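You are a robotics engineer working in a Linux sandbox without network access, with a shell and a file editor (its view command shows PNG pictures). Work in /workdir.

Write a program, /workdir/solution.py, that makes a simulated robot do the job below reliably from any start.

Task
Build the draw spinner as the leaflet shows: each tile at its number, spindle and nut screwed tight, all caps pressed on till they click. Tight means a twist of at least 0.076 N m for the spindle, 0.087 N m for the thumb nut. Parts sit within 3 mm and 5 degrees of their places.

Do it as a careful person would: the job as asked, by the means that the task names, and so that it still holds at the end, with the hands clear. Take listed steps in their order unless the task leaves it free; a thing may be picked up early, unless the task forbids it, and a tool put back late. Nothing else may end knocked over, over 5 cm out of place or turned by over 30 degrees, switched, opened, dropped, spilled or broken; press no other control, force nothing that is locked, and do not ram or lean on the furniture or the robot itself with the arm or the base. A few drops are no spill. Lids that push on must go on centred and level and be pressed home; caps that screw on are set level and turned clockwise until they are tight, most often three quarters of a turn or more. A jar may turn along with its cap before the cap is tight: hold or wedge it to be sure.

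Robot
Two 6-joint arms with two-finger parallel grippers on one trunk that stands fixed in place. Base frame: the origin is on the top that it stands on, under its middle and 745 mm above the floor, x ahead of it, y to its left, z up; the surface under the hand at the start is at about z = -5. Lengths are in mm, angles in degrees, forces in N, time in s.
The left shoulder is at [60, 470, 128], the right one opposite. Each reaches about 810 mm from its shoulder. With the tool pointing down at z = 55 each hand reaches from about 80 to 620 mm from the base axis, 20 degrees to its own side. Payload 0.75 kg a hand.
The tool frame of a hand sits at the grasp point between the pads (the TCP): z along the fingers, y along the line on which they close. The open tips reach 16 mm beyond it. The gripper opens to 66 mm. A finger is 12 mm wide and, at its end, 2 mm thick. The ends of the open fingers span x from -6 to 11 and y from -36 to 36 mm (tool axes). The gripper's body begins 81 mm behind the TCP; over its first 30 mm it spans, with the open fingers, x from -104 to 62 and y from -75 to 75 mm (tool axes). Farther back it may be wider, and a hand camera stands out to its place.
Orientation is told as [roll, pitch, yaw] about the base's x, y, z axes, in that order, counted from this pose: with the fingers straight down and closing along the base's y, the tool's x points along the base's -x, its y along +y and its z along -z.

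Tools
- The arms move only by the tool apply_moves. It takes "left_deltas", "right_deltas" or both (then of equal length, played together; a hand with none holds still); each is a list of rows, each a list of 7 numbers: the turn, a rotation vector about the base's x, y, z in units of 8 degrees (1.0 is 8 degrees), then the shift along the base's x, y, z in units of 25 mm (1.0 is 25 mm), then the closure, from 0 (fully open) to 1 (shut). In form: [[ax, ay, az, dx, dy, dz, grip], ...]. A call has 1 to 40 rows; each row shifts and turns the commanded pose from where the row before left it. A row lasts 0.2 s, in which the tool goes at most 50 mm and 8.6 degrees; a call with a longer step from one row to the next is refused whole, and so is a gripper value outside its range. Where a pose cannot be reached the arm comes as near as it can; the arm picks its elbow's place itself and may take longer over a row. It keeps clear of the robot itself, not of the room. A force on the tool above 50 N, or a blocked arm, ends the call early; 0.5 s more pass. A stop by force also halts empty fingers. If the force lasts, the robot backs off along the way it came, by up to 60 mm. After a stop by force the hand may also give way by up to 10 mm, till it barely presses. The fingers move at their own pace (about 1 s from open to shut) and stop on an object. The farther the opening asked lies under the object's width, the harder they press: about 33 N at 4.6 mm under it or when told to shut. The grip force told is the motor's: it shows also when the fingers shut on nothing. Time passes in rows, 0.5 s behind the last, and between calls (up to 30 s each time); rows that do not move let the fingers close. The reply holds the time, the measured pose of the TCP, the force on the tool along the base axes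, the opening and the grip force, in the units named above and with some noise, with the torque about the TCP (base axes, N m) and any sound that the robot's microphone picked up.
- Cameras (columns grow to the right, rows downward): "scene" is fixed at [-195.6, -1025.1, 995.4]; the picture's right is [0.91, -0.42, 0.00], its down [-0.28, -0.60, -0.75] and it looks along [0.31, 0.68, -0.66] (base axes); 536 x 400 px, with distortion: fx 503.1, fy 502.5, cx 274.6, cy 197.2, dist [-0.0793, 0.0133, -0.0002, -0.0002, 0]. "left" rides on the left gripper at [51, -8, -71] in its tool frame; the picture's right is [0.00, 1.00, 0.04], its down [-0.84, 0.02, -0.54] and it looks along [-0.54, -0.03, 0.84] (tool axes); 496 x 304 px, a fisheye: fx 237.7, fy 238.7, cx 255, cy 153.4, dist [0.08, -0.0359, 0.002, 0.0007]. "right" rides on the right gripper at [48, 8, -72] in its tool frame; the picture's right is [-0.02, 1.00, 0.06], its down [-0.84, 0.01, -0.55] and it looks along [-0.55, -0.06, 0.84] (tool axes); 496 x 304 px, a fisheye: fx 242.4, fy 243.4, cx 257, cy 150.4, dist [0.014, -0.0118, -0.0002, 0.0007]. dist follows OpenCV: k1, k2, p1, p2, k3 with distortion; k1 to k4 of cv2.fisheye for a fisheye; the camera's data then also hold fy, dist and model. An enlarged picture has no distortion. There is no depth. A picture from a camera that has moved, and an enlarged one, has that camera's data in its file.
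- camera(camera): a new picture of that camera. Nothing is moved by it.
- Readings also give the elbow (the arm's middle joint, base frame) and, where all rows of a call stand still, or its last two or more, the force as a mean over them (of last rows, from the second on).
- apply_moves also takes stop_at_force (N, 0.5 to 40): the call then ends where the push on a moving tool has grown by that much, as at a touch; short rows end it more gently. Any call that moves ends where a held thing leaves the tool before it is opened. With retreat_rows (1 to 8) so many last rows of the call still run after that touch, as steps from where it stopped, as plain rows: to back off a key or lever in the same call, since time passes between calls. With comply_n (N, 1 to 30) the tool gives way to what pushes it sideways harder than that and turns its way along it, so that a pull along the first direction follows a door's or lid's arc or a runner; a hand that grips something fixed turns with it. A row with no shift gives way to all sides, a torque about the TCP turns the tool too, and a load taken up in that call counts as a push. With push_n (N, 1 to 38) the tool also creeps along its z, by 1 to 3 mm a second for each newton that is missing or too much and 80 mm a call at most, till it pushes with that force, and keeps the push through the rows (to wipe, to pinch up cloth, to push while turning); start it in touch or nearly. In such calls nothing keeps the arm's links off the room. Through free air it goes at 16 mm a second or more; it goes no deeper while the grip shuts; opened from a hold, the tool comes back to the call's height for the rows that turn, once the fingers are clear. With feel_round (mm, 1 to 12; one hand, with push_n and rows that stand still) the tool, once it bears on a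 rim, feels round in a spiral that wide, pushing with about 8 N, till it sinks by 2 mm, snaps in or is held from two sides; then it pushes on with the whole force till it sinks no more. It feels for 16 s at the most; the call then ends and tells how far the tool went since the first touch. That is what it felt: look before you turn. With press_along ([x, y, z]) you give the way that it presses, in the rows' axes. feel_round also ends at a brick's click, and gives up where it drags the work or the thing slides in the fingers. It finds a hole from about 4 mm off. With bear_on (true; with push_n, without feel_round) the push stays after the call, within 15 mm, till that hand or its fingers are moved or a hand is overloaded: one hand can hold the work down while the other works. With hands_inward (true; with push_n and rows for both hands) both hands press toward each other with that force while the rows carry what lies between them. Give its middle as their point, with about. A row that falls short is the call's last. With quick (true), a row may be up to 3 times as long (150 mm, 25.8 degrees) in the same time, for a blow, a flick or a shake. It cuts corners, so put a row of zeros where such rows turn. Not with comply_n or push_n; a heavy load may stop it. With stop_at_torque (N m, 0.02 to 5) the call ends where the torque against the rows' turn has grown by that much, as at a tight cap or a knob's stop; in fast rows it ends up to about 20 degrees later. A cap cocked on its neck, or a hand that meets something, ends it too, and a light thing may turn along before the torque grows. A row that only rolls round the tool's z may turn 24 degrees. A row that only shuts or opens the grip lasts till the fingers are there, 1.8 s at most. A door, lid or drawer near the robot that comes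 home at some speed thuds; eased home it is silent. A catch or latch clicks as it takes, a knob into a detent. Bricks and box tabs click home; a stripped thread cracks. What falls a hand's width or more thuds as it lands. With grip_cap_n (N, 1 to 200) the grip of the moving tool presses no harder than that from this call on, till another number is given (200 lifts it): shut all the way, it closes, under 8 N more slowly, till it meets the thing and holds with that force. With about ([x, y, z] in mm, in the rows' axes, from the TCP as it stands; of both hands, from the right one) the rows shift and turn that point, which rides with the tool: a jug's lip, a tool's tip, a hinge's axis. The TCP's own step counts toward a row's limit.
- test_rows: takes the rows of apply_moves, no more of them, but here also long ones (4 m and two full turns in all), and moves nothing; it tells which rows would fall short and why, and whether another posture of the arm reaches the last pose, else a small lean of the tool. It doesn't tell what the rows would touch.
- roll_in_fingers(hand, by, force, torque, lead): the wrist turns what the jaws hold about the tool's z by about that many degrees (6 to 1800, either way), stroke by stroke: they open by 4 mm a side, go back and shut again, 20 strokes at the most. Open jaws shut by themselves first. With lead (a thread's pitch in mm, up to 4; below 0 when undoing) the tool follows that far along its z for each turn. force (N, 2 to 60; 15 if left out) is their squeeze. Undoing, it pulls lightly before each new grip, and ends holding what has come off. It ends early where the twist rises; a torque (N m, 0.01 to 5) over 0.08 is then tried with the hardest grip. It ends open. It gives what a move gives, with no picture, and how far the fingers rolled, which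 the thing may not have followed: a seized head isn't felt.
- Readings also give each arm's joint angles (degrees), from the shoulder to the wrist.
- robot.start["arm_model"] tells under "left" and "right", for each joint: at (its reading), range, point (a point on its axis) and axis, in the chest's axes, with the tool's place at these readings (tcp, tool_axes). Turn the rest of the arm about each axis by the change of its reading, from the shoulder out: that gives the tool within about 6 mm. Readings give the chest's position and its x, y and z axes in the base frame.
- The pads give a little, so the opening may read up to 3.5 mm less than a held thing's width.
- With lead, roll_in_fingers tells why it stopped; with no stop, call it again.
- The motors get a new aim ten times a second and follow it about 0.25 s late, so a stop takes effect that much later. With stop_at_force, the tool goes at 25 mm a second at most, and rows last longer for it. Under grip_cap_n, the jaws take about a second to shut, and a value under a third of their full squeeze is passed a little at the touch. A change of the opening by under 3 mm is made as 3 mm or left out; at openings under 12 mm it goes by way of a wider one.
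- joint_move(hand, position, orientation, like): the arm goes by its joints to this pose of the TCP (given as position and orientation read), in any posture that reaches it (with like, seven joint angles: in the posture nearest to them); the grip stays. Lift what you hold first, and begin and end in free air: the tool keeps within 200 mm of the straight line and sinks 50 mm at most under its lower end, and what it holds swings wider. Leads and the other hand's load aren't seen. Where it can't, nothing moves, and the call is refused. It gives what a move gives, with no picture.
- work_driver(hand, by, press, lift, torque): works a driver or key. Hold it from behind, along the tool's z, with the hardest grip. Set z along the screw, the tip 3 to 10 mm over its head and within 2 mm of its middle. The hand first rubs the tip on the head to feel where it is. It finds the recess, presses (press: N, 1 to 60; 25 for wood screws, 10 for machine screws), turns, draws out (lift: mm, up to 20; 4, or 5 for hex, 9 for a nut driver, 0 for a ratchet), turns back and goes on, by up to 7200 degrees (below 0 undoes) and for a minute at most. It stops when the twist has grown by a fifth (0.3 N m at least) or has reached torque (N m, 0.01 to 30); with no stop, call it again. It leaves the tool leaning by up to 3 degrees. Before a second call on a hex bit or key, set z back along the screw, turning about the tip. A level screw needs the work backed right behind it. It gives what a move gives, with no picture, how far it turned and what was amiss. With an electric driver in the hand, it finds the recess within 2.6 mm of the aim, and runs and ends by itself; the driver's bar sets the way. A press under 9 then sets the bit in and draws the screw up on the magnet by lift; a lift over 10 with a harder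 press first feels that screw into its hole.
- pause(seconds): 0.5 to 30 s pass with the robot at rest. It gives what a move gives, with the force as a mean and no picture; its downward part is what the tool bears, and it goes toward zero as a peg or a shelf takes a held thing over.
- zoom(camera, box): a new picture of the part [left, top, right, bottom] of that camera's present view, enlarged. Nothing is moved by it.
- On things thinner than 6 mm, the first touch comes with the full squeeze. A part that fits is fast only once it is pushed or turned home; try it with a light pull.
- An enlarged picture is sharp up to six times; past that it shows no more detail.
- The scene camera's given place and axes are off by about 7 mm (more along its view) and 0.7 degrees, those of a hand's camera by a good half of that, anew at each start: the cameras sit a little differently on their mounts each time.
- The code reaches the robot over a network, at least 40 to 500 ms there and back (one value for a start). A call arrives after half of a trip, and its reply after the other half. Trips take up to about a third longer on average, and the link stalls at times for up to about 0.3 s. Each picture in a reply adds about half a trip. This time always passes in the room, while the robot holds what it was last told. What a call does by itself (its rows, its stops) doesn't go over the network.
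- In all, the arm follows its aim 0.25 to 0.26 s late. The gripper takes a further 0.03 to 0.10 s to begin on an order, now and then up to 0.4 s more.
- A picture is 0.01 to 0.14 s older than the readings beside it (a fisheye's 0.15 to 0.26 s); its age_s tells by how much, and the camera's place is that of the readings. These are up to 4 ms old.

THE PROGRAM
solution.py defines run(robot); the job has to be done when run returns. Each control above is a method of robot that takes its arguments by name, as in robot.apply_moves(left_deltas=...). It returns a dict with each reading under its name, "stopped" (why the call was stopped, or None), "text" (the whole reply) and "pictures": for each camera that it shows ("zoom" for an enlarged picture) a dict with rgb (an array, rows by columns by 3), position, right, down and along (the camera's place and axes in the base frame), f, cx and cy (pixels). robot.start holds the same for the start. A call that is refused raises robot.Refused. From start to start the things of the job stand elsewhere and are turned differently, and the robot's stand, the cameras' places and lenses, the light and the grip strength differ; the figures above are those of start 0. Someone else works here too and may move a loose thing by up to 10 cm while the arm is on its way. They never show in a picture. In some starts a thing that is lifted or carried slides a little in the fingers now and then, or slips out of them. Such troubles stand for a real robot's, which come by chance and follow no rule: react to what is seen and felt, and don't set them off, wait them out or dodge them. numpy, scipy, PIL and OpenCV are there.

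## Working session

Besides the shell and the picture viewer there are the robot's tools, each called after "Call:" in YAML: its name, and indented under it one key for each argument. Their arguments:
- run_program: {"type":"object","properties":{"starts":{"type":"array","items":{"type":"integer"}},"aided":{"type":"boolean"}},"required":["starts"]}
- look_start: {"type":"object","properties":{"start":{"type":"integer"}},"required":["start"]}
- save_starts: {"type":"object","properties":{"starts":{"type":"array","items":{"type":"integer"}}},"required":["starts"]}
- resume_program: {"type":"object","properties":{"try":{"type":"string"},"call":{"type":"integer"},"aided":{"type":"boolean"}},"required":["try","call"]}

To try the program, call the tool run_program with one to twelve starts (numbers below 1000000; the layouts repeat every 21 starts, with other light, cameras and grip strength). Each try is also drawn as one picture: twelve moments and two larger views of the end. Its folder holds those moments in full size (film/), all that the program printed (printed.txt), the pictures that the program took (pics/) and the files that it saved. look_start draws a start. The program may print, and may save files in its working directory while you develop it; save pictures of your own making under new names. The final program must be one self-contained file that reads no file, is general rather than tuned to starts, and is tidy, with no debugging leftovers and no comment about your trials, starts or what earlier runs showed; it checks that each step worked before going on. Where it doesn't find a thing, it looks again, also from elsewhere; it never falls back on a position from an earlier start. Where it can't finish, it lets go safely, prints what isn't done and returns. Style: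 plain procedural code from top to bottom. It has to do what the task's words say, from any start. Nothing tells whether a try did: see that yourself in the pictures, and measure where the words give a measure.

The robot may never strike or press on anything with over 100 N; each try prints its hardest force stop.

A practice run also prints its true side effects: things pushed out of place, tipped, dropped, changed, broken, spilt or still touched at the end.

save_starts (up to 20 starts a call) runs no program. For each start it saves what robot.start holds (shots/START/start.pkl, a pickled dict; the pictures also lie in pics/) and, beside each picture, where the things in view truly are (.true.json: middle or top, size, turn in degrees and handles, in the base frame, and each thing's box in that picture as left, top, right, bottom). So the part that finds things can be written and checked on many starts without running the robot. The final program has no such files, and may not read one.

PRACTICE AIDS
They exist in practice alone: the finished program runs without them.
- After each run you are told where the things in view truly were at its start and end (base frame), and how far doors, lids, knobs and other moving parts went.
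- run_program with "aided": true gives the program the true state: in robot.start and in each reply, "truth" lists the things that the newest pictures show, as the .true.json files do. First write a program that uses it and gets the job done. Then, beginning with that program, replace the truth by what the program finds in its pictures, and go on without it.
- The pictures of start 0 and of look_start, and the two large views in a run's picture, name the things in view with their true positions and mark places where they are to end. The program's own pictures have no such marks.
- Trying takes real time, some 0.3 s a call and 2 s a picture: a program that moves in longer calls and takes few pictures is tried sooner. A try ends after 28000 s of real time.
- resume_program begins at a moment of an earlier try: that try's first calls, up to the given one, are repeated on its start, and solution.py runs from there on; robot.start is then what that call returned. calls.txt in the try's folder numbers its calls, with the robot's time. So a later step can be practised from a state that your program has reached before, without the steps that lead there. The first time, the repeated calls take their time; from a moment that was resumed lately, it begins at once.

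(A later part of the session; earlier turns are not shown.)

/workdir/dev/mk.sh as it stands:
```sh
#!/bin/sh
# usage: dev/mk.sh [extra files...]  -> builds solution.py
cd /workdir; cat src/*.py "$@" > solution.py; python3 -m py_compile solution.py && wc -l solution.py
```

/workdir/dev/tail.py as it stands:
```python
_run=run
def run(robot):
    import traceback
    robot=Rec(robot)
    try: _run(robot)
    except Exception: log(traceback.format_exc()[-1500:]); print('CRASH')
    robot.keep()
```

View /workdir/dev/out/a.png

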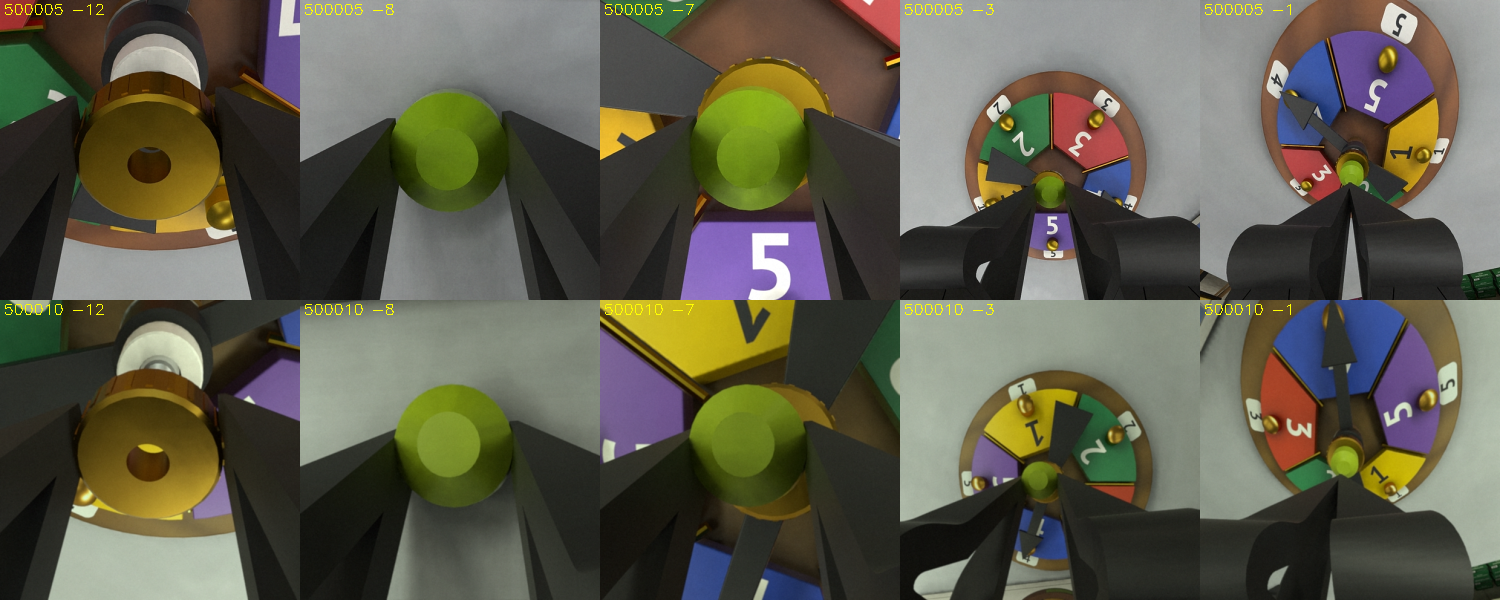

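```bash
cd /workdir; dev/mk.sh dev/rec.py dev/tail.py
```

```text
1859 solution.py
```

Call:
run_program:
  starts: [500006,500011,75]
  aided: true

```text
start 500006: the program ran to its end; ended at 1907 s after 1097 calls; force stops 0; side effects: none; picture: runs/046_start500006/film.png
truly, at the start (base frame, mm): yellow team tile middle [326.0, 254.0, 6.0], turned -119.0 degrees; green team tile middle [121.0, 210.0, 6.0], turned -65.0 degrees; red team tile middle [475.0, 407.0, 6.0], turned 69.0 degrees; blue team tile middle [342.0, 362.0, 6.0], turned 175.0 degrees; purple team tile middle [445.0, 260.0, 6.0], turned 61.0 degrees; ball bearing middle [362.0, -260.0, 4.0], turned 5.0 degrees; spinner arrow middle [384.0, -380.0, 9.0], turned 55.0 degrees; white spacer middle [97.0, -140.0, 4.0], turned -138.0 degrees; brass stud cap middle [307.0, -314.0, 5.0], turned 163.0 degrees; brass stud cap middle [83.0, -53.0, 5.0], turned -165.0 degrees; brass stud cap middle [115.0, -265.0, 5.0], turned 111.0 degrees; brass stud cap middle [146.0, -317.0, 5.0], turned -47.0 degrees; brass stud cap middle [245.0, -286.0, 5.0], turned 94.0 degrees; spindle middle [371.0, -170.0, 8.0], turned 53.0 degrees; thumb nut middle [180.0, -278.0, 5.0], turned -115.0 degrees; green end cap middle [290.0, -198.0, 7.0], turned -93.0 degrees
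truly, at the end (base frame, mm): yellow team tile middle [293.0, 37.0, 31.0], turned -56.0 degrees; green team tile middle [296.0, 114.0, 31.0], turned -128.0 degrees; red team tile middle [369.0, 137.0, 31.0], turned 161.0 degrees; blue team tile middle [413.0, 74.0, 31.0], turned 89.0 degrees; purple team tile middle [367.0, 11.0, 31.0], turned 17.0 degrees; ball bearing middle [347.0, 74.0, 53.0], turned 40.0 degrees; spinner arrow middle [356.0, 75.0, 68.0], turned 2.0 degrees; white spacer middle [348.0, 75.0, 83.0], turned -40.0 degrees; brass stud cap middle [282.0, 29.0, 45.0], turned -26.0 degrees; brass stud cap middle [374.0, 150.0, 45.0], turned -132.0 degrees; brass stud cap middle [427.0, 73.0, 45.0], turned 49.0 degrees; brass stud cap middle [370.0, -2.0, 45.0], turned 179.0 degrees; brass stud cap middle [284.0, 123.0, 45.0], turned 147.0 degrees; spindle middle [347.0, 75.0, 68.0], turned 145.0 degrees; thumb nut middle [347.0, 75.0, 95.0], turned 105.0 degrees; green end cap middle [347.0, 75.0, 111.0], turned 132.0 degrees
1796 s: the end cap is no longer where it was
The spinner is built.

start 500011: the program ran to its end; ended at 1754 s after 1035 calls; force stops 0; side effects: none; picture: runs/046_start500011/film.png
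truly, at the start (base frame, mm): yellow team tile middle [342.0, 265.0, -2.0], turned 100.0 degrees; green team tile middle [245.0, 246.0, -2.0], turned -180.0 degrees; blue team tile middle [416.0, 294.0, -2.0], turned -65.0 degrees; purple team tile middle [249.0, 417.0, -2.0], turned 43.0 degrees; ball bearing middle [302.0, -277.0, -4.0], turned 18.0 degrees; spinner arrow middle [416.0, 473.0, 1.0], turned 135.0 degrees; white spacer middle [208.0, -197.0, -4.0], turned -20.0 degrees; brass stud cap middle [147.0, 57.0, -2.0], turned 8.0 degrees; brass stud cap middle [296.0, -335.0, -2.0], turned 117.0 degrees; brass stud cap middle [262.0, -129.0, -2.0], turned -142.0 degrees; brass stud cap middle [283.0, -234.0, -2.0], turned -63.0 degrees; brass stud cap middle [392.0, -215.0, -2.0], turned 69.0 degrees; spindle middle [394.0, -100.0, 1.0], turned -11.0 degrees; thumb nut middle [70.0, -198.0, -3.0], turned 179.0 degrees; green end cap middle [105.0, -329.0, 0.0], turned -24.0 degrees; spinner base middle [311.0, 69.0, 15.0], turned -89.0 degrees
truly, at the end (base frame, mm): yellow team tile middle [244.0, 70.0, 23.0], turned -90.0 degrees; green team tile middle [289.0, 133.0, 23.0], turned -161.0 degrees; red team tile middle [364.0, 109.0, 23.0], turned 127.0 degrees; blue team tile middle [364.0, 32.0, 23.0], turned 55.0 degrees; purple team tile middle [291.0, 6.0, 23.0], turned -17.0 degrees; ball bearing middle [311.0, 70.0, 45.0], turned 108.0 degrees; spinner arrow middle [317.0, 64.0, 60.0], turned -36.0 degrees; white spacer middle [310.0, 69.0, 75.0], turned 132.0 degrees; brass stud cap middle [230.0, 69.0, 37.0], turned 7.0 degrees; brass stud cap middle [286.0, -7.0, 37.0], turned 152.0 degrees; brass stud cap middle [285.0, 146.0, 37.0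], turned -109.0 degrees; brass stud cap middle [375.0, 23.0, 37.0], turned -39.0 degrees; brass stud cap middle [375.0, 117.0, 37.0], turned 120.0 degrees; spindle middle [310.0, 70.0, 60.0], turned 103.0 degrees; thumb nut middle [310.0, 70.0, 88.0], turned -6.0 degrees; green end cap middle [310.0, 70.0, 104.0], turned 170.0 degrees
288 s: the right arm was stopped: stopped in row 3 (right hand): the held thing left the tool; the commanded pose is now the measured one
The spinner is built.

start 75: the program ran to its end; ended at 2263 s after 1082 calls; force stops 0; side effects: none; picture: runs/046_start75/film.png
truly, at the start (base frame, mm): yellow team tile middle [459.0, 317.0, 7.0], turned 1.0 degrees; green team tile middle [519.0, 111.0, 7.0], turned -90.0 degrees; red team tile middle [173.0, 348.0, 7.0], turned 133.0 degrees; blue team tile middle [164.0, 109.0, 7.0], turned -2.0 degrees; purple team tile middle [451.0, -417.0, 7.0], turned -35.0 degrees; ball bearing middle [211.0, -380.0, 5.0], turned 90.0 degrees; spinner arrow middle [417.0, 174.0, 10.0], turned -134.0 degrees; white spacer middle [320.0, -295.0, 5.0], turned 101.0 degrees; brass stud cap middle [237.0, -212.0, 7.0], turned 174.0 degrees; brass stud cap middle [198.0, -281.0, 7.0], turned -30.0 degrees; brass stud cap middle [441.0, -207.0, 7.0], turned 6.0 degrees; brass stud cap middle [132.0, -333.0, 7.0], turned -172.0 degrees; brass stud cap middle [186.0, -58.0, 7.0], turned 15.0 degrees; spindle middle [370.0, -238.0, 10.0], turned 10.0 degrees; thumb nut middle [442.0, -520.0, 6.0], turned -128.0 degrees; green end cap middle [197.0, -425.0, 8.0], turned 1.0 degrees
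truly, at the end (base frame, mm): yellow team tile middle [283.0, -105.0, 32.0], turned -71.0 degrees; green team tile middle [307.0, -31.0, 32.0], turned -144.0 degrees; red team tile middle [384.0, -29.0, 32.0], turned 145.0 degrees; blue team tile middle [409.0, -103.0, 32.0], turned 73.0 degrees; purple team tile middle [346.0, -149.0, 32.0], turned 1.0 degrees; ball bearing middle [346.0, -83.0, 54.0], turned -84.0 degrees; spinner arrow middle [355.0, -86.0, 69.0], turned -18.0 degrees; white spacer middle [346.0, -83.0, 84.0], turned 134.0 degrees; brass stud cap middle [298.0, -19.0, 46.0], turned -180.0 degrees; brass stud cap middle [422.0, -107.0, 46.0], turned -30.0 degrees; brass stud cap middle [392.0, -18.0, 46.0], turned 0.0 degrees; brass stud cap middle [347.0, -163.0, 46.0], turned 98.0 degrees; brass stud cap middle [270.0, -109.0, 46.0], turned 1.0 degrees; spindle middle [346.0, -83.0, 69.0], turned 116.0 degrees; thumb nut middle [346.0, -83.0, 96.0], turned 101.0 degrees; green end cap middle [346.0, -83.0, 113.0], turned 170.0 degrees
542 s: the fingers missed the tile
The spinner is built.
```

```bash
cd /workdir && cat dev/final.sh && ./dev/final.sh; cmp solution.py dev/final_045.py && echo same; wc -l solution.py; ls src dev
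```

```text
#!/bin/sh
# builds the final program: no dev lines
cd /workdir; cat src/*.py | grep -v '#dev$' | python3 -c "
import sys,re
s=sys.stdin.read()
s=re.sub(r'\n+(# -{20,})',r'\n\n\n\1',s); s=re.sub(r'\n{4,}','\n\n\n',s)
open('solution.py','w').write(s.rstrip()+'\n')"
python3 -m py_compile solution.py && wc solution.py; awk 'length>100{print FILENAME": "FNR": "$0}' solution.py
 1778 10330 81642 solution.py
same
1778 solution.py
dev:
a1.py
a2.py
a3.py
a4.py
a5.py
a6.py
b1.py
b2.py
b3.py
c0.py
c1.py
c2.py
c3.py
c4.py
c5.py
c6.py
c7.py
c8.py
c9.py
d1.py
d2.py
d3.py
d4.py
d5.py
e1.py
e2.py
e3.py
e4.py
e5.py
e6.py
e7.py
ed.py
ex1.py
ex10.py
ex11.py
ex12.py
ex13.py
ex14.py
ex15.py
ex2.py
ex3.py
ex4.py
ex5.py
ex6.py
ex6a.py
ex6b.py
ex7.py
ex7b.py
ex7c.py
ex7d.py
ex7e.py
ex8.py
ex9.py
ex_common.py
final.sh
final_042.py
final_045.py
grid.py
kin0.py
last.py
lf.py
lf2.py
lib.py
mc.py
mk.sh
mont.py
mv.py
n1.py
n2.py
n3.py
n4.py
n5.py
out
p1.py
p2.py
p3.py
q1.py
q2.py
q3.py
q4.py
q5.py
q6.py
rec.py
sc.py
sm.sh
sn.py
src_old1
st.py
t1.py
t2.py
t3.py
tail.py
tr.py
truths.py
tw.py
unused.py
util.py
v1.py
v2.py

src:
00_head.py
10_kin.py
20_move.py
30_see.py
40_base.py
45_cal.py
47_leaflet.py
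50_parts.py
60_plan.py
70_hold.py
80_mount.py
90_run.py
```

```bash
cd /workdir && sed -n 1,420p solution.py
```

```text
"""Builds the draw spinner: tiles, stud caps, spindle, bearing, arrow, spacer, thumb nut, end cap.

The hands' cameras are calibrated on the fingers, and the arms on the spinner's base. Then the parts
are found by their outlines and mounted in the leaflet's order. Each step is checked by sight, by
force or by sound, and is taken up again if a part has been moved or has slipped.

Lengths are in mm, angles in degrees, forces in N. A pose is a 4 x 4 matrix. A part's frame lies in
the middle of its underside, on the axis of its hole. The base's frame lies in the middle of its
top face, with x toward the number 1.
"""
import functools
import itertools

import cv2
import numpy as np
from scipy import ndimage
from scipy.optimize import least_squares
from scipy.spatial import ConvexHull, cKDTree


# ---------------------------------------------------------------- the arms

HANDS = ("left", "right")
SIDE = {"left": 1, "right": -1}
UPPER_ARM, FOREARM, HAND_LENGTH = 305.9, 300.0, 199.75
FULL_OPENING = 66.0
TIPS = np.array([3.9, 0.0, 16.1])                       # midway between the fingertips, tool frame
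PLAY = np.array([0.27, 0.57, 0.52, 0.16, 0.15, 0.38])   # lag at which each joint breaks loose
STIFFNESS = np.array([0.9, 4.3, 3.9, 0.2, 0.65, 0.18])  # N m for each degree of lag
LIMITS = np.array([[-170, 8.5, 5, -170, 6, -172], [170, 175, 164, 170, 125, 172]])
DOWN = np.diag([-1.0, 1.0, -1.0])
LINK_TO_TOOL = np.array([[0, 0, 1.0], [0, 1, 0], [-1, 0, 0]])

now = {}                                # the newest readings
arms = {hand: {} for hand in HANDS}     # calibration and motor aim of each arm
sounds = []                             # all that the microphone has picked up
table = {}                              # what has been seen on the table


class Trouble(Exception):
    """A step did not work."""


def rot(axis, angle):
    c, s = np.cos(np.radians(angle)), np.sin(np.radians(angle))
    return np.array({"x": [[1, 0, 0], [0, c, -s], [0, s, c]],
                     "y": [[c, 0, s], [0, 1, 0], [-s, 0, c]],
                     "z": [[c, -s, 0], [s, c, 0], [0, 0, 1]]}[axis])


def pose(rotation=np.eye(3), position=(0, 0, 0)):
    result = np.eye(4)
    result[:3, :3], result[:3, 3] = rotation, position
    return result


def shift(x=0.0, y=0.0, z=0.0):
    return pose(position=(x, y, z))


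def yawed(angle):
    return pose(rot("z", angle))


def nudge(x):
    """The pose of a rotation vector followed by a shift."""
    return pose(cv2.Rodrigues(np.radians(np.array(x[:3], float)))[0], x[3:6])


def inverse(frame):
    return pose(frame[:3, :3].T, -frame[:3, :3].T @ frame[:3, 3])


def apply(frame, points):
    return np.asarray(points, float) @ frame[:3, :3].T + frame[:3, 3]


def turn_between(start, end):
    """The rotation vector from one pose to another that is less than a half turn away."""
    m = end[:3, :3] @ start[:3, :3].T
    axis = np.array([m[2, 1] - m[1, 2], m[0, 2] - m[2, 0], m[1, 0] - m[0, 1]]) / 2
    sine = np.linalg.norm(axis) + 1e-12
    return axis / sine * np.degrees(np.arctan2(sine, (np.trace(m) - 1) / 2))


def heading(vector):
    return np.degrees(np.arctan2(vector[1], vector[0]))


def levelled(frame, z):
    """The upright pose at this height that is nearest to a pose."""
    return pose(rot("z", heading(frame[:, 0])), (*frame[:2, 3], z))


def forward(hand, q):
    """The tool pose at these joint angles: waist, shoulder, elbow, forearm, wrist, roll."""
    upper = rot("z", q[0]) @ rot("y", -q[1])
    fore = upper @ rot("y", q[2])
    last = fore @ rot("x", q[3]) @ rot("y", q[4]) @ rot("x", q[5])
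    reach = upper[:, 0] * UPPER_ARM + fore[:, 0] * FOREARM + last[:, 0] * HAND_LENGTH
    return pose(last @ LINK_TO_TOOL, arms[hand]["shoulder"] + reach)


def shoulder_and_elbow(out, up):
    cosine = (out ** 2 + up ** 2 - UPPER_ARM ** 2 - FOREARM ** 2) / (2 * UPPER_ARM * FOREARM)
    bend = np.arccos(np.clip(cosine, -1, 1))
    inner = np.arctan2(FOREARM * np.sin(bend), UPPER_ARM + FOREARM * np.cos(bend))
    return np.degrees(np.arctan2(up, out) + inner), np.degrees(bend)


def backward(hand, tool):
    """The joint angles of a tool pose, with the elbow up."""
    wrist = tool[:3, 3] - tool[:3, 2] * HAND_LENGTH - arms[hand]["shoulder"]
    waist = heading(wrist)
    lift, bend = shoulder_and_elbow(np.hypot(*wrist[:2]), wrist[2])
    m = (rot("z", waist) @ rot("y", bend - lift)).T @ tool[:3, :3] @ LINK_TO_TOOL.T
    return np.array([waist, lift, bend, heading((-m[2, 0], m[1, 0])),
                     np.degrees(np.arccos(np.clip(m[0, 0], -1, 1))), heading((m[0, 2], m[0, 1]))])


def read_pose(hand):
    roll, pitch, yaw = now[hand + "_orientation"]
    return pose(rot("z", yaw) @ rot("y", pitch) @ rot("x", roll) @ DOWN, now[hand + "_position"])


def joints(hand):
    return backward(hand, read_pose(hand))


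def tool_pose(hand, q=None):
    """Where the fingers truly are when the motors read q."""
    q = joints(hand) if q is None else q
    return forward(hand, q + arms[hand]["offsets"]) @ arms[hand]["flange"]


def joints_for(hand, tool):
    """What the motors read when the fingers truly are at this pose."""
    return backward(hand, tool @ inverse(arms[hand]["flange"])) - arms[hand]["offsets"]


def camera_pose(picture):
    u, _, v = np.linalg.svd(np.array([picture["right"], picture["down"], picture["along"]]).T)
    return pose(u @ v, picture["position"])


def set_up(robot):
    now.clear()
    now.update(robot.start)
    table.clear()
    table.update(parts=[], tried=[])
    for hand in HANDS:
        lens = robot.start["pictures"][hand]
        mount = inverse(read_pose(hand)) @ camera_pose(lens)
        shoulder = np.add(now["arm_model"][hand]["point"][1], now["chest position"])
        arms[hand] = dict(shoulder=shoulder, lens=lens, told_mount=mount, mount=mount,
                          flange=np.eye(4), offsets=np.zeros(6), closure=0.0, drags=[4.3] * 4)
        arms[hand].update(aim=joints(hand), drift=np.zeros(6))


# ---------------------------------------------------------------- moving

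def joint_path(start, end, count):
    """Joint angles along which the wrist swings round the shoulder and rises evenly."""
    def polar(q):
        lift, fore = np.radians([q[1], q[1] - q[2]])
        return [q[0], UPPER_ARM * np.cos(lift) + FOREARM * np.cos(fore),
                UPPER_ARM * np.sin(lift) + FOREARM * np.sin(fore), q[3], q[4] + q[2] - q[1], q[5]]

    path = np.linspace(polar(start), polar(end), count + 1)
    path[:, 1], path[:, 2] = shoulder_and_elbow(path[:, 1], path[:, 2])
    path[:, 4] += path[:, 1] - path[:, 2]
    return path.clip(*LIMITS)


def sag(q):
    """How much the arm's own weight makes the joints lag."""
    upper, fore = np.cos(np.radians([q[1], q[1] - q[2]]))
    return np.array([0, 0.73 * upper + 0.56 * fore, -0.58 * fore, 0, 0, 0])


def rows_through(hand, aims):
    tools = [forward(hand, q + sag(q)) for q in [arms[hand]["aim"], *aims]]
    return np.array([(*turn_between(a, b) / 8, *(b - a)[:3, 3] / 25, arms[hand]["closure"])
                     for a, b in zip(tools, tools[1:])])


def take_readings(reply):
    now.update(reply)
    if "heard" in reply:
        sounds.append(str(reply["heard"]))


def set_aim(robot, hand):
    """Gives the motors a known aim near where the hand is. The hand has to be in free air."""
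    aim = joints(hand) + arms[hand]["drift"]
    tool = forward(hand, aim + sag(aim))
    m = tool[:3, :3] @ DOWN
    angles = [heading((m[2, 2], m[2, 1])), -np.degrees(np.arcsin(m[2, 0])), heading(m[:, 0])]
    take_readings(robot.joint_move(hand=hand, position=tool[:3, 3].tolist(), orientation=angles,
                                   like=now[hand + "_joint angles"]))
    arms[hand]["aim"] = aim


def drive(robot, hand, aims, **stop):
    """Gives the motors these aims one after the other. Returns False if a wanted stop came."""
    aims = np.clip(aims, *LIMITS)
    rows = rows_through(hand, [*aims, aims[-1]]).tolist()
    for first in range(0, len(rows), 40):
        take_readings(robot.apply_moves(**{hand + "_deltas": rows[first:first + 40]}, **stop))
        if now["stopped"]:
            arms[hand]["aim"] = joints(hand) - sag(joints(hand))
            if stop:
                return False
            raise Trouble(f"the {hand} arm was stopped: {now['stopped']}")
    arms[hand]["aim"] = aims[-1]
    return True


def move(robot, hand, tool, step=35.0):
    """Takes the fingers to a pose through free air, aiming each joint ahead by its play."""
    arm, start, end = arms[hand], joints(hand), joints_for(hand, tool)
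    strain = arm["aim"] - start - np.clip(arm["aim"] - start, -1, 1)
    for count in range(1, 200):
        path = joint_path(start + strain, end, count)
        aims = path[1:] + PLAY * np.clip(np.diff(path, axis=0) * count / 0.1, -1, 1) + arm["drift"]
        turns, shifts = np.linalg.norm(rows_through(hand, aims)[:, :6].reshape(-1, 2, 3), axis=2).T
        if turns.max() < 1.05 and shifts.max() < 1.95 and shifts.mean() < step / 25:
            break
    drive(robot, hand, aims)
    arm["goal"] = tool
    miss = (end - joints(hand)) * (abs(end - start) > 0.5)
    arm["drift"] = np.clip(arm["drift"] + 0.3 * miss, -0.8, 0.8)


def levers(hand, q):
    """For each joint, the torque in N m that a newton upward on the fingertips makes."""
    heights = [apply(tool_pose(hand, q + step), TIPS)[2] for step in np.eye(6) * 0.01]
    return np.degrees(heights - apply(tool_pose(hand, q), TIPS)[2]) / 0.01 / 1000


def softness(hand):
    """How far the fingertips give way to a newton upward."""
    return 1000 * np.radians(levers(hand, joints(hand)) ** 2 / STIFFNESS).sum()


def load_on(hand):
    """The upward force on the hand as the shoulder feels it, with its own friction."""
    out = read_pose(hand)[:3, 3] - arms[hand]["shoulder"]
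    force = np.array(now[hand + "_force"])
    return force[2] - out[2] * (force[:2] @ out[:2]) / (out[:2] @ out[:2])


def pressure(hand):
    """How hard a hand that has been sinking bears on something."""
    return load_on(hand) - np.percentile(arms[hand]["drags"], 70)


def settle(robot, hand, tool, tolerance=0.5):
    """Comes down to a nearby pose until it is met, each joint arriving from the same side.

    Waist and forearm are left in the middle of their play, so that they stay as the hand sinks."""
    arm, goal = arms[hand], joints_for(hand, tool)
    rise = joints_for(hand, shift(z=5) @ tool) - goal
    ahead = np.where(rise > 0, -PLAY, PLAY)
    aim, arm["goal"] = goal + ahead + arm["drift"], tool
    for count in range(12):
        path = [aim + share * (rise - 3 * ahead) for share in (1, 1, 0.5, 0.25, 0.1, 0, 0)]
        drive(robot, hand, path + [aim - ahead * [0.8, 0, 0, 0.8, 0, 0]])
        miss = apply(tool_pose(hand) - tool, TIPS)
        if pressure(hand) > 3:
            return
        arm["drags"].append(load_on(hand))
        if max(np.hypot(*miss[:2]), abs(miss[2]) / 3) < tolerance + 0.07 * count:
            return
        aim = aim + np.clip(goal - joints(hand), -1, 1) / min(count + 1.3, 3)


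def go_on(robot, hand, tool):
    """Leads the motors on from the last goal to this one, whatever the fingers meet."""
    goal, aim = arms[hand]["goal"], arms[hand]["aim"]
    change = joints_for(hand, tool) - joints_for(hand, goal)
    count = int(np.linalg.norm((tool - goal)[:3, 3]) / 3 + abs(change).max() / 6) + 1
    arms[hand]["goal"] = tool
    drive(robot, hand, joint_path(aim, aim + change, count)[1:])


def lower(robot, hand, tool, force):
    """Lets the hand sink to a pose or till it bears with this force. Returns the height left."""
    asked = (arms[hand]["goal"] - tool)[:3, 3]
    while True:
        off, give = apply(tool_pose(hand) - tool, TIPS), softness(hand)
        if off[2] < 1:
            return off[2]
        if pressure(hand) > force or off[2] - asked[2] > 8 + (force + 3) * give:
            go_on(robot, hand, shift(z=force * give) @ arms[hand]["goal"])
            return off[2]
        asked[:2] -= 0.5 * (off[:2] - np.clip(off[:2], -0.5, 0.5))
        asked[2] -= max(min(off[2], force * give), 1.5)
        go_on(robot, hand, shift(*asked) @ tool)


def glide(robot, hand, aim, step, **stop):
    """Leads the motors evenly to an aim, no joint turning farther than the step in a row."""
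    count = int(abs(aim - arms[hand]["aim"]).max() / step) + 1
    return drive(robot, hand, np.linspace(arms[hand]["aim"], aim, count + 1)[1:], **stop)


def roll_to(robot, hand, angle, step, **stop):
    """Turns the last joint alone."""
    return glide(robot, hand, np.r_[arms[hand]["aim"][:5], angle], step, **stop)


def bear_down(robot, hand, q, force):
    """Aims the joints so far past q that the fingertips push straight down with this force."""
    lag = -force * levers(hand, q) / STIFFNESS
    glide(robot, hand, q + lag + np.clip(lag, -PLAY, PLAY), 0.7)


def set_fingers(robot, hand, opening):
    closure = float(np.clip(1 - opening / FULL_OPENING, 0, 1))
    if closure != arms[hand]["closure"]:
        arms[hand]["closure"] = closure
        drive(robot, hand, [arms[hand]["aim"]] * 2)


# ---------------------------------------------------------------- pictures and outlines

# One finger in the tool frame, y counted from its pad: its outline as the camera sees it, and
# two convex pieces that cover it generously.
FINGER_OUTLINE = np.array([(13.98, 13.43, -10), (8.85, 1.56, 16.25), (8.89, -0.03, 16.25),
                           (-1.05, -0.12, 16.02), (-17.53, 4.5, -29)])
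FINGER_PIECES = [
    np.array([*itertools.product((-1.8, 9.6), (-0.8, 2.3), [16.8]),
              *itertools.product((-18.5, 19), (2.5, 23.5), [-29])]),
    np.array([*itertools.product((-19, 22), (2.5, 55), [-27]),
              *itertools.product((-34, 26), (4, 55), [-70])])]


def make_view(hand, picture):
    """A picture with what is known of it, shrunk if it is enlarged more than it is sharp."""
    q = backward(hand, camera_pose(picture) @ inverse(arms[hand]["told_mount"]))
    scale = min(1.0, 600 / picture["f"])
    rgb = cv2.resize(picture["rgb"].astype(np.float32) / 255, None, fx=scale, fy=scale,
                     interpolation=cv2.INTER_AREA)
    return locate_view(dict(hand=hand, q=q, opening=now[hand + "_width"], rgb=rgb,
                            f=scale * picture["f"],
                            middle=scale * np.array([picture["cx"], picture["cy"]]) - 0.5))


def locate_view(view):
    """Gives the view its camera pose and its finger mask by the present calibration."""
    mount = arms[view["hand"]]["mount"]
    view["tool"] = tool_pose(view["hand"], view["q"])
    view["camera"] = view["tool"] @ mount
    mask = np.zeros(view["rgb"].shape[:2], np.uint8)
    for side in (1, -1):
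        for piece in FINGER_PIECES:
            corners = (piece + [0, view["opening"] / 2, 0]) * [1, side, 1]
            hull = cv2.convexHull(np.round(project(view, corners, mount)).astype(np.int32))
            cv2.fillConvexPoly(mask, hull, 1)
    view["fingers"] = mask > 0
    return view


def look(robot, hand, slope, half):
    """An enlarged picture round a line of sight; both are tangents of angles in the camera."""
    lens = arms[hand]["lens"]
    rows, columns = lens["rgb"].shape[:2]
    matrix = np.array([[lens["f"], 0, lens["cx"]], [0, lens["fy"], lens["cy"]], [0, 0, 1]])

    def box(x):
        corners = [x[0] - x[2], x[1] - 8, x[0] + x[2], x[1] + 8]
        return np.clip(corners, [0, 0, 12, 12], [columns - 12, rows - 12, columns, rows])

    def misfit(x):
        corners = box(x)[[0, 1, 2, 1, 0, 3, 2, 3]].reshape(1, 4, 2)
        seen = cv2.fisheye.undistortPoints(corners, matrix, np.array(lens["dist"], float))[0]
        seen = np.clip(seen, -4, 4)
        return np.r_[(seen.max(0) + seen.min(0)) / 2 - slope, np.ptp(seen, axis=0).max() / 2 - half]

    x = least_squares(misfit, [columns / 2, rows / 2, 60], diff_step=1e-3,
                      bounds=([0, 8, 30], [columns, rows - 8, columns / 2])).x
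    reply = robot.zoom(camera=hand, box=[int(round(v)) for v in box(x)])
    take_readings(reply)
    return make_view(hand, reply["pictures"]["zoom"])


def look_at(robot, hand, point, radius):
    """An enlarged picture that shows a ball round a point of the room."""
    seen = apply(inverse(tool_pose(hand) @ arms[hand]["mount"]), point)
    depth = max(seen[2], 30.0)
    return look(robot, hand, seen[:2] / depth, radius * np.linalg.norm(seen) / depth ** 2)


def project(view, points, camera=None):
    camera = view["camera"] if camera is None else camera
    seen = (np.asarray(points, float) - camera[:3, 3]) @ camera[:3, :3]
    return seen[..., :2] / np.maximum(seen[..., 2:], 1.0) * view["f"] + view["middle"]


def sample(image, pixels, outside=np.nan):
    """The image's values at an array (rows by columns by 2) of pixels."""
    pixels = np.clip(pixels, -9, 9999).astype(np.float32)
    return cv2.remap(image, pixels, None, cv2.INTER_LINEAR, borderValue=(outside,) * 4)


def masked(view, image):
    image = image.copy()
    image[view["fingers"]] = np.nan
    return image


def pixels_and_normals(view, camera, points, tangents):
    pixels = project(view, points, camera)
    along = project(view, points + 0.1 * tangents, camera) - pixels
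    along /= np.linalg.norm(along, axis=-1, keepdims=True) + 1e-9
    return pixels, np.stack([-along[..., 1], along[..., 0]], -1)


def find_edges(image, pixels, normals, reach):
```

```bash
cd /workdir && cat src/70_hold.py | grep -v '#dev$'
```

```text
# ---------------------------------------------------------------- looking round

# Places of the left hand (x, y, yaw) from which its camera sees its half of the table.
LOOKOUTS = [(280, 430, 0), (460, 440, 0), (460, 270, 0), (330, 130, 0), (250, 260, 0),
            (150, 260, -170), (130, 200, -40)]


def look_around(robot, hand):
    return [look(robot, hand, (side, -0.65), 0.65) for side in (-0.5, 0.5)]


def survey(robot):
    """Calibrates cameras and arms, and finds the base, the leaflet and the parts."""
    views, ahead, sightings = [], [], []
    for hand in HANDS:
        move(robot, hand, upright_tool(*tool_pose(hand)[:2, 3], 260))
        for x, y, yaw in ((330, 400, 0), (260, 330, -50), (300, 470, -90), (300, 250, 60)):
            move(robot, hand, upright_tool(x, y * SIDE[hand], 240, yaw * SIDE[hand]))
            set_aim(robot, hand)
            if calibrate_camera(robot, hand):
                break
        else:
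            raise Trouble(f"the {hand} camera does not show the fingers")
    for hand, side in SIDE.items():
        for x, y, yaw in LOOKOUTS:
            move(robot, hand, upright_tool(x, y * side, 275 if x > 400 else 250, yaw * side))
            views += look_around(robot, hand)
        move(robot, hand, pose(rot("y", -55) @ DOWN, (330, 170 * side, 270)))
        ahead.append(look(robot, hand, (0, -0.6), 1.0))
        own = sight_base(robot, hand, spot_base(views, BASE_HEIGHT))
        move(robot, hand, upright_tool(330, 450 * side, 220))
        if len(own) < 3:
            raise Trouble("the base cannot be found")
        sightings += own
    calibrate_arms(sightings)
    table["leaflet"] = find_leaflet([locate_view(view) for view in ahead])
    note_parts([locate_view(view) for view in views + [view for view, _ in sightings]], 0.5)


def overlooks(hand, point, distance, asides=(0,), part=None):
    """Free poses from which the hand's camera sees a point past the fingers."""
    way, points = rot("z", heading(point - arms[hand]["shoulder"])), obstacles(without=part)
    for roll, aside in itertools.product((0, 110, -110, 55, -55), asides):
        for lean in (0, 12, 24, 36):
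            tool = (pose(way @ rot("y", -lean) @ rot("z", roll) @ DOWN, point)
                    @ shift(-40, aside, -distance))
            if pose_cost(hand, tool, FULL_OPENING, points, 0) < 60:
                yield tool
                break


def lookouts(near):
    """Hands and poses to search from: round a point first, then all over the table."""
    hands = sorted(HANDS, key=lambda hand: np.linalg.norm(near - arms[hand]["shoulder"]))
    for tool in overlooks(hands[0], np.r_[near[:2], table["z"]], 210):
        yield hands[0], tool
    for roll, hand, (x, y, _) in itertools.product((0, 150), hands, LOOKOUTS):
        spot = np.array([x, y * SIDE[hand], 0])
        yaw = heading(spot - arms[hand]["shoulder"]) + roll * SIDE[hand]
        tool = raised(hand, upright_tool(*spot - 70 * rot("z", yaw)[:, 0], yaw), 200, 570)
        if pose_cost(hand, tool, FULL_OPENING, obstacles(), 0) < 200:
            yield hand, tool


def search(robot, found):
    """Looks for the missing parts until found() holds."""
    views = []
    for hand, tool in lookouts(table.get("lost", table["base"][:3, 3])):
        make_room(robot, hand)
        travel(robot, hand, tool)
        set_fingers(robot, hand, FULL_OPENING)
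        views += look_around(robot, hand)
        note_parts(views[-6:], 0.56)
        if found():
            return
    note_parts(views, 0.42)


def forget(part):
    """Drops a part from the known ones, because it is not where it was thought to be."""
    table["parts"] = [other for other in table["parts"] if other is not part]
    table["lost"] = (tool_pose(part["hand"]) if "hand" in part else part["pose"])[:3, 3]


def look_at_part(robot, hand, kind, frame, margin):
    return look_at(robot, hand, middle_of(kind, frame), np.linalg.norm(size_of(kind)) / 2 + margin)


def look_at_base(robot, hand, hiding):
    """A wide view in which the parts that may hide the base are left out."""
    view = look(robot, hand, (0, -0.5), 1.0)
    for part in hiding:
        frame = view["tool"] @ part["held"] if "hand" in part else part["pose"]
        view["fingers"] |= covered(view, frame, KINDS[part["kind"]]["solids"], 3)
    return view


def adopt_base(base):
    """Takes a new pose for the base and for all that is mounted on it."""
    base = levelled(base, table["base"][2, 3])
    for part in table["parts"]:
        if "step" in part:
            part["pose"] = base @ inverse(table["base"]) @ part["pose"]
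    table["base"] = base


def search_base(robot, hand, part):
    """Finds the base again from high above, looking past the part that the hand may hold."""
    opening, middle = now[hand + "_width"], table["base"][:3, 3]
    for tool in overlooks(hand, middle, 220, (0, 120, -120), part):
        travel(robot, hand, tool, part)
        set_fingers(robot, hand, 0 if part else FULL_OPENING)
        base = find_base(look_at_base(robot, hand, [part] if part else []), middle[2])
        if base is not None:
            set_fingers(robot, hand, 0 if part else opening)
            return adopt_base(base)
    raise Trouble("the base cannot be found")


# ---------------------------------------------------------------- taking and putting

def holds(part):
    return abs(now[part["hand"] + "_width"] + 1.3 - GRIPS[part["kind"]][1]) < 2.8


def check_hold(robot, part):
    """Looks how the part lies in the fingers, where it may have slid."""
    hand, kind = part["hand"], part["kind"]
    if not holds(part):
        raise Trouble(f"the {kind} slipped out")
    view = look_at_part(robot, hand, kind, tool_pose(hand) @ part["held"], 9)
    pads, before = view["tool"] @ shift(*TIPS), view["tool"] @ part["held"]
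    spread = np.array([0.5, 3, 0.01 if kind in ROUND else 2, 3, 0.1, 2])
    fits = [fit_part(view, kind, before, pads, spread / 30, (3, 2)),
            fit_part(view, kind, before, pads, spread, (10, 5, 3, 2))]
    most = 45 if kind.endswith("cap") and max(fit[1] for fit in fits) < 0.55 else 15
    tilted = [pads @ pose(rot("y", angle)) @ inverse(pads) @ before
              for angle in range(-most, most + 1, 3)]
    slides = box(np.arange(-6, 6.1, 0.6), [0], np.arange(-4, 14, 0.6)) @ pads[:3, :3].T
    fits.append(fit_part(view, kind, search_part(view, kind, tilted, slides, 0.5), pads, spread))
    frame = fits[np.argmax([max(fits[0][1], 0.38), fits[1][1] - 0.06, fits[2][1] - 0.12])][0]
    part["held"] = inverse(view["tool"]) @ frame


def take(robot, part, plan):
    """Looks closely at a part, shuts the fingers on it and sees how they hold it."""
    hand, kind = plan["hand"], part["kind"]
    grasp = inverse(part["pose"]) @ plan["take"]
    make_room(robot, hand)
    set_fingers(robot, hand, opening_for(kind))
    travel(robot, hand, shift(z=rise_over(kind)) @ plan["take"])
    set_aim(robot, hand)
    view = look_at_part(robot, hand, kind, part["pose"], 18)
    frame, matched, _ = follow(view, kind, part["pose"], 8, 6)
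    if matched < (0.3 if "spindle" in kind else 0.45):
        forget(part)
        raise Trouble(f"the {kind} is no longer where it was")
    part["pose"], tool = frame, frame @ grasp
    move(robot, hand, shift(z=23) @ tool, 15)
    settle(robot, hand, shift(z=18) @ tool, 1.0)
    if lower(robot, hand, tool, 6) > 4:
        raise Trouble(f"the fingers do not get down beside the {kind}")
    set_fingers(robot, hand, 0)
    part["hand"] = hand
    if not holds(part):
        raise Trouble(f"the fingers missed the {kind}")
    view = look_at_part(robot, hand, kind, frame, 9)
    pads = levelled(view["tool"] @ shift(*TIPS), frame[2, 3])
    frame = shift(*-pads[:3, 1] * apply(inverse(pads) @ frame, GRIPS[kind][0])[1]) @ frame
    poses = [turned(frame, pads[:3, 3], angle) for angle in ([0] if kind in ROUND else (-2, 0, 2))]
    frame = search_part(view, kind, poses, np.outer(np.arange(-5, 5.1, 0.5), pads[:3, 0]), 0.6)
    frame = fit_part(view, kind, frame, pads, [1, 1, 0.01 if kind in ROUND else 3, 3, 0.1, 0.5])[0]
    part["held"] = inverse(view["tool"]) @ frame
    move(robot, hand, shift(z=25) @ tool, 10)


def let_go(robot, part, rise):
    """Opens the fingers and lifts the hand off the part."""
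    hand = part.pop("hand")
    tool = tool_pose(hand)
    set_fingers(robot, hand, opening_for(part["kind"]))
    move(robot, hand, shift(z=rise) @ tool, 12)


def set_down(robot, part, place, rests_as):
    """Puts the held part on the table, where it rests as this kind."""
    hand = part["hand"]
    travel(robot, hand, shift(z=25) @ place @ inverse(part["held"]), part)
    check_hold(robot, part)
    tool = place @ inverse(part["held"])
    move(robot, hand, shift(z=12) @ tool, 15)
    lower(robot, hand, shift(z=-4) @ tool, 2.5)
    frame = tool_pose(hand) @ part["held"]
    if rests_as != part["kind"]:
        frame = frame @ LYING[rests_as]
    part.update(kind=rests_as, pose=levelled(frame, table["z"]), relays=part.get("relays", 0) + 1)
    let_go(robot, part, rise_over(rests_as))


def slide(robot, part, plan):
    """Draws a part along the table under the shut fingertips."""
    hand, tool = plan["hand"], plan["take"]
    make_room(robot, hand)
    set_fingers(robot, hand, 0)
    travel(robot, hand, shift(z=25) @ tool)
    settle(robot, hand, shift(z=8) @ tool, 1.5)
    lower(robot, hand, shift(z=-2) @ tool, 2.5)
    start = tool_pose(hand)
    for step in (shift(z=-2.5 * softness(hand)), shift(*plan["way"])):
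        go_on(robot, hand, step @ arms[hand]["goal"])
    part.update(pose=shift(*(tool_pose(hand) - start)[:2, 3]) @ part["pose"],
                relays=part.get("relays", 0) + 1)
    move(robot, hand, shift(z=25) @ tool_pose(hand), 10)


def come_over(robot, hand, local, part=None):
    """Goes to a pose given in the base's frame. Returns the base's pose as seen from there."""
    for _ in range(2):
        q = joints_for(hand, table["base"] @ local)
        if (q != q.clip(*LIMITS)).any():
            raise Trouble("the place is out of reach")
        travel(robot, hand, table["base"] @ local, part)
        set_aim(robot, hand)
        if part:
            check_hold(robot, part)
        view = look_at_base(robot, hand, [p for p in table["parts"] if "step" in p or p is part])
        base, counts = fit_base(view, table["base"], (7, 4, 2), (0.3, 0.3, 0.7, 2, 2, 1))
        if counts[0, 0] >= 10 and (counts[:, 0] >= [0.6, 0.5] * counts[:, 1]).all():
            adopt_base(base)
            return base
        search_base(robot, hand, part)
    return table["base"]
```

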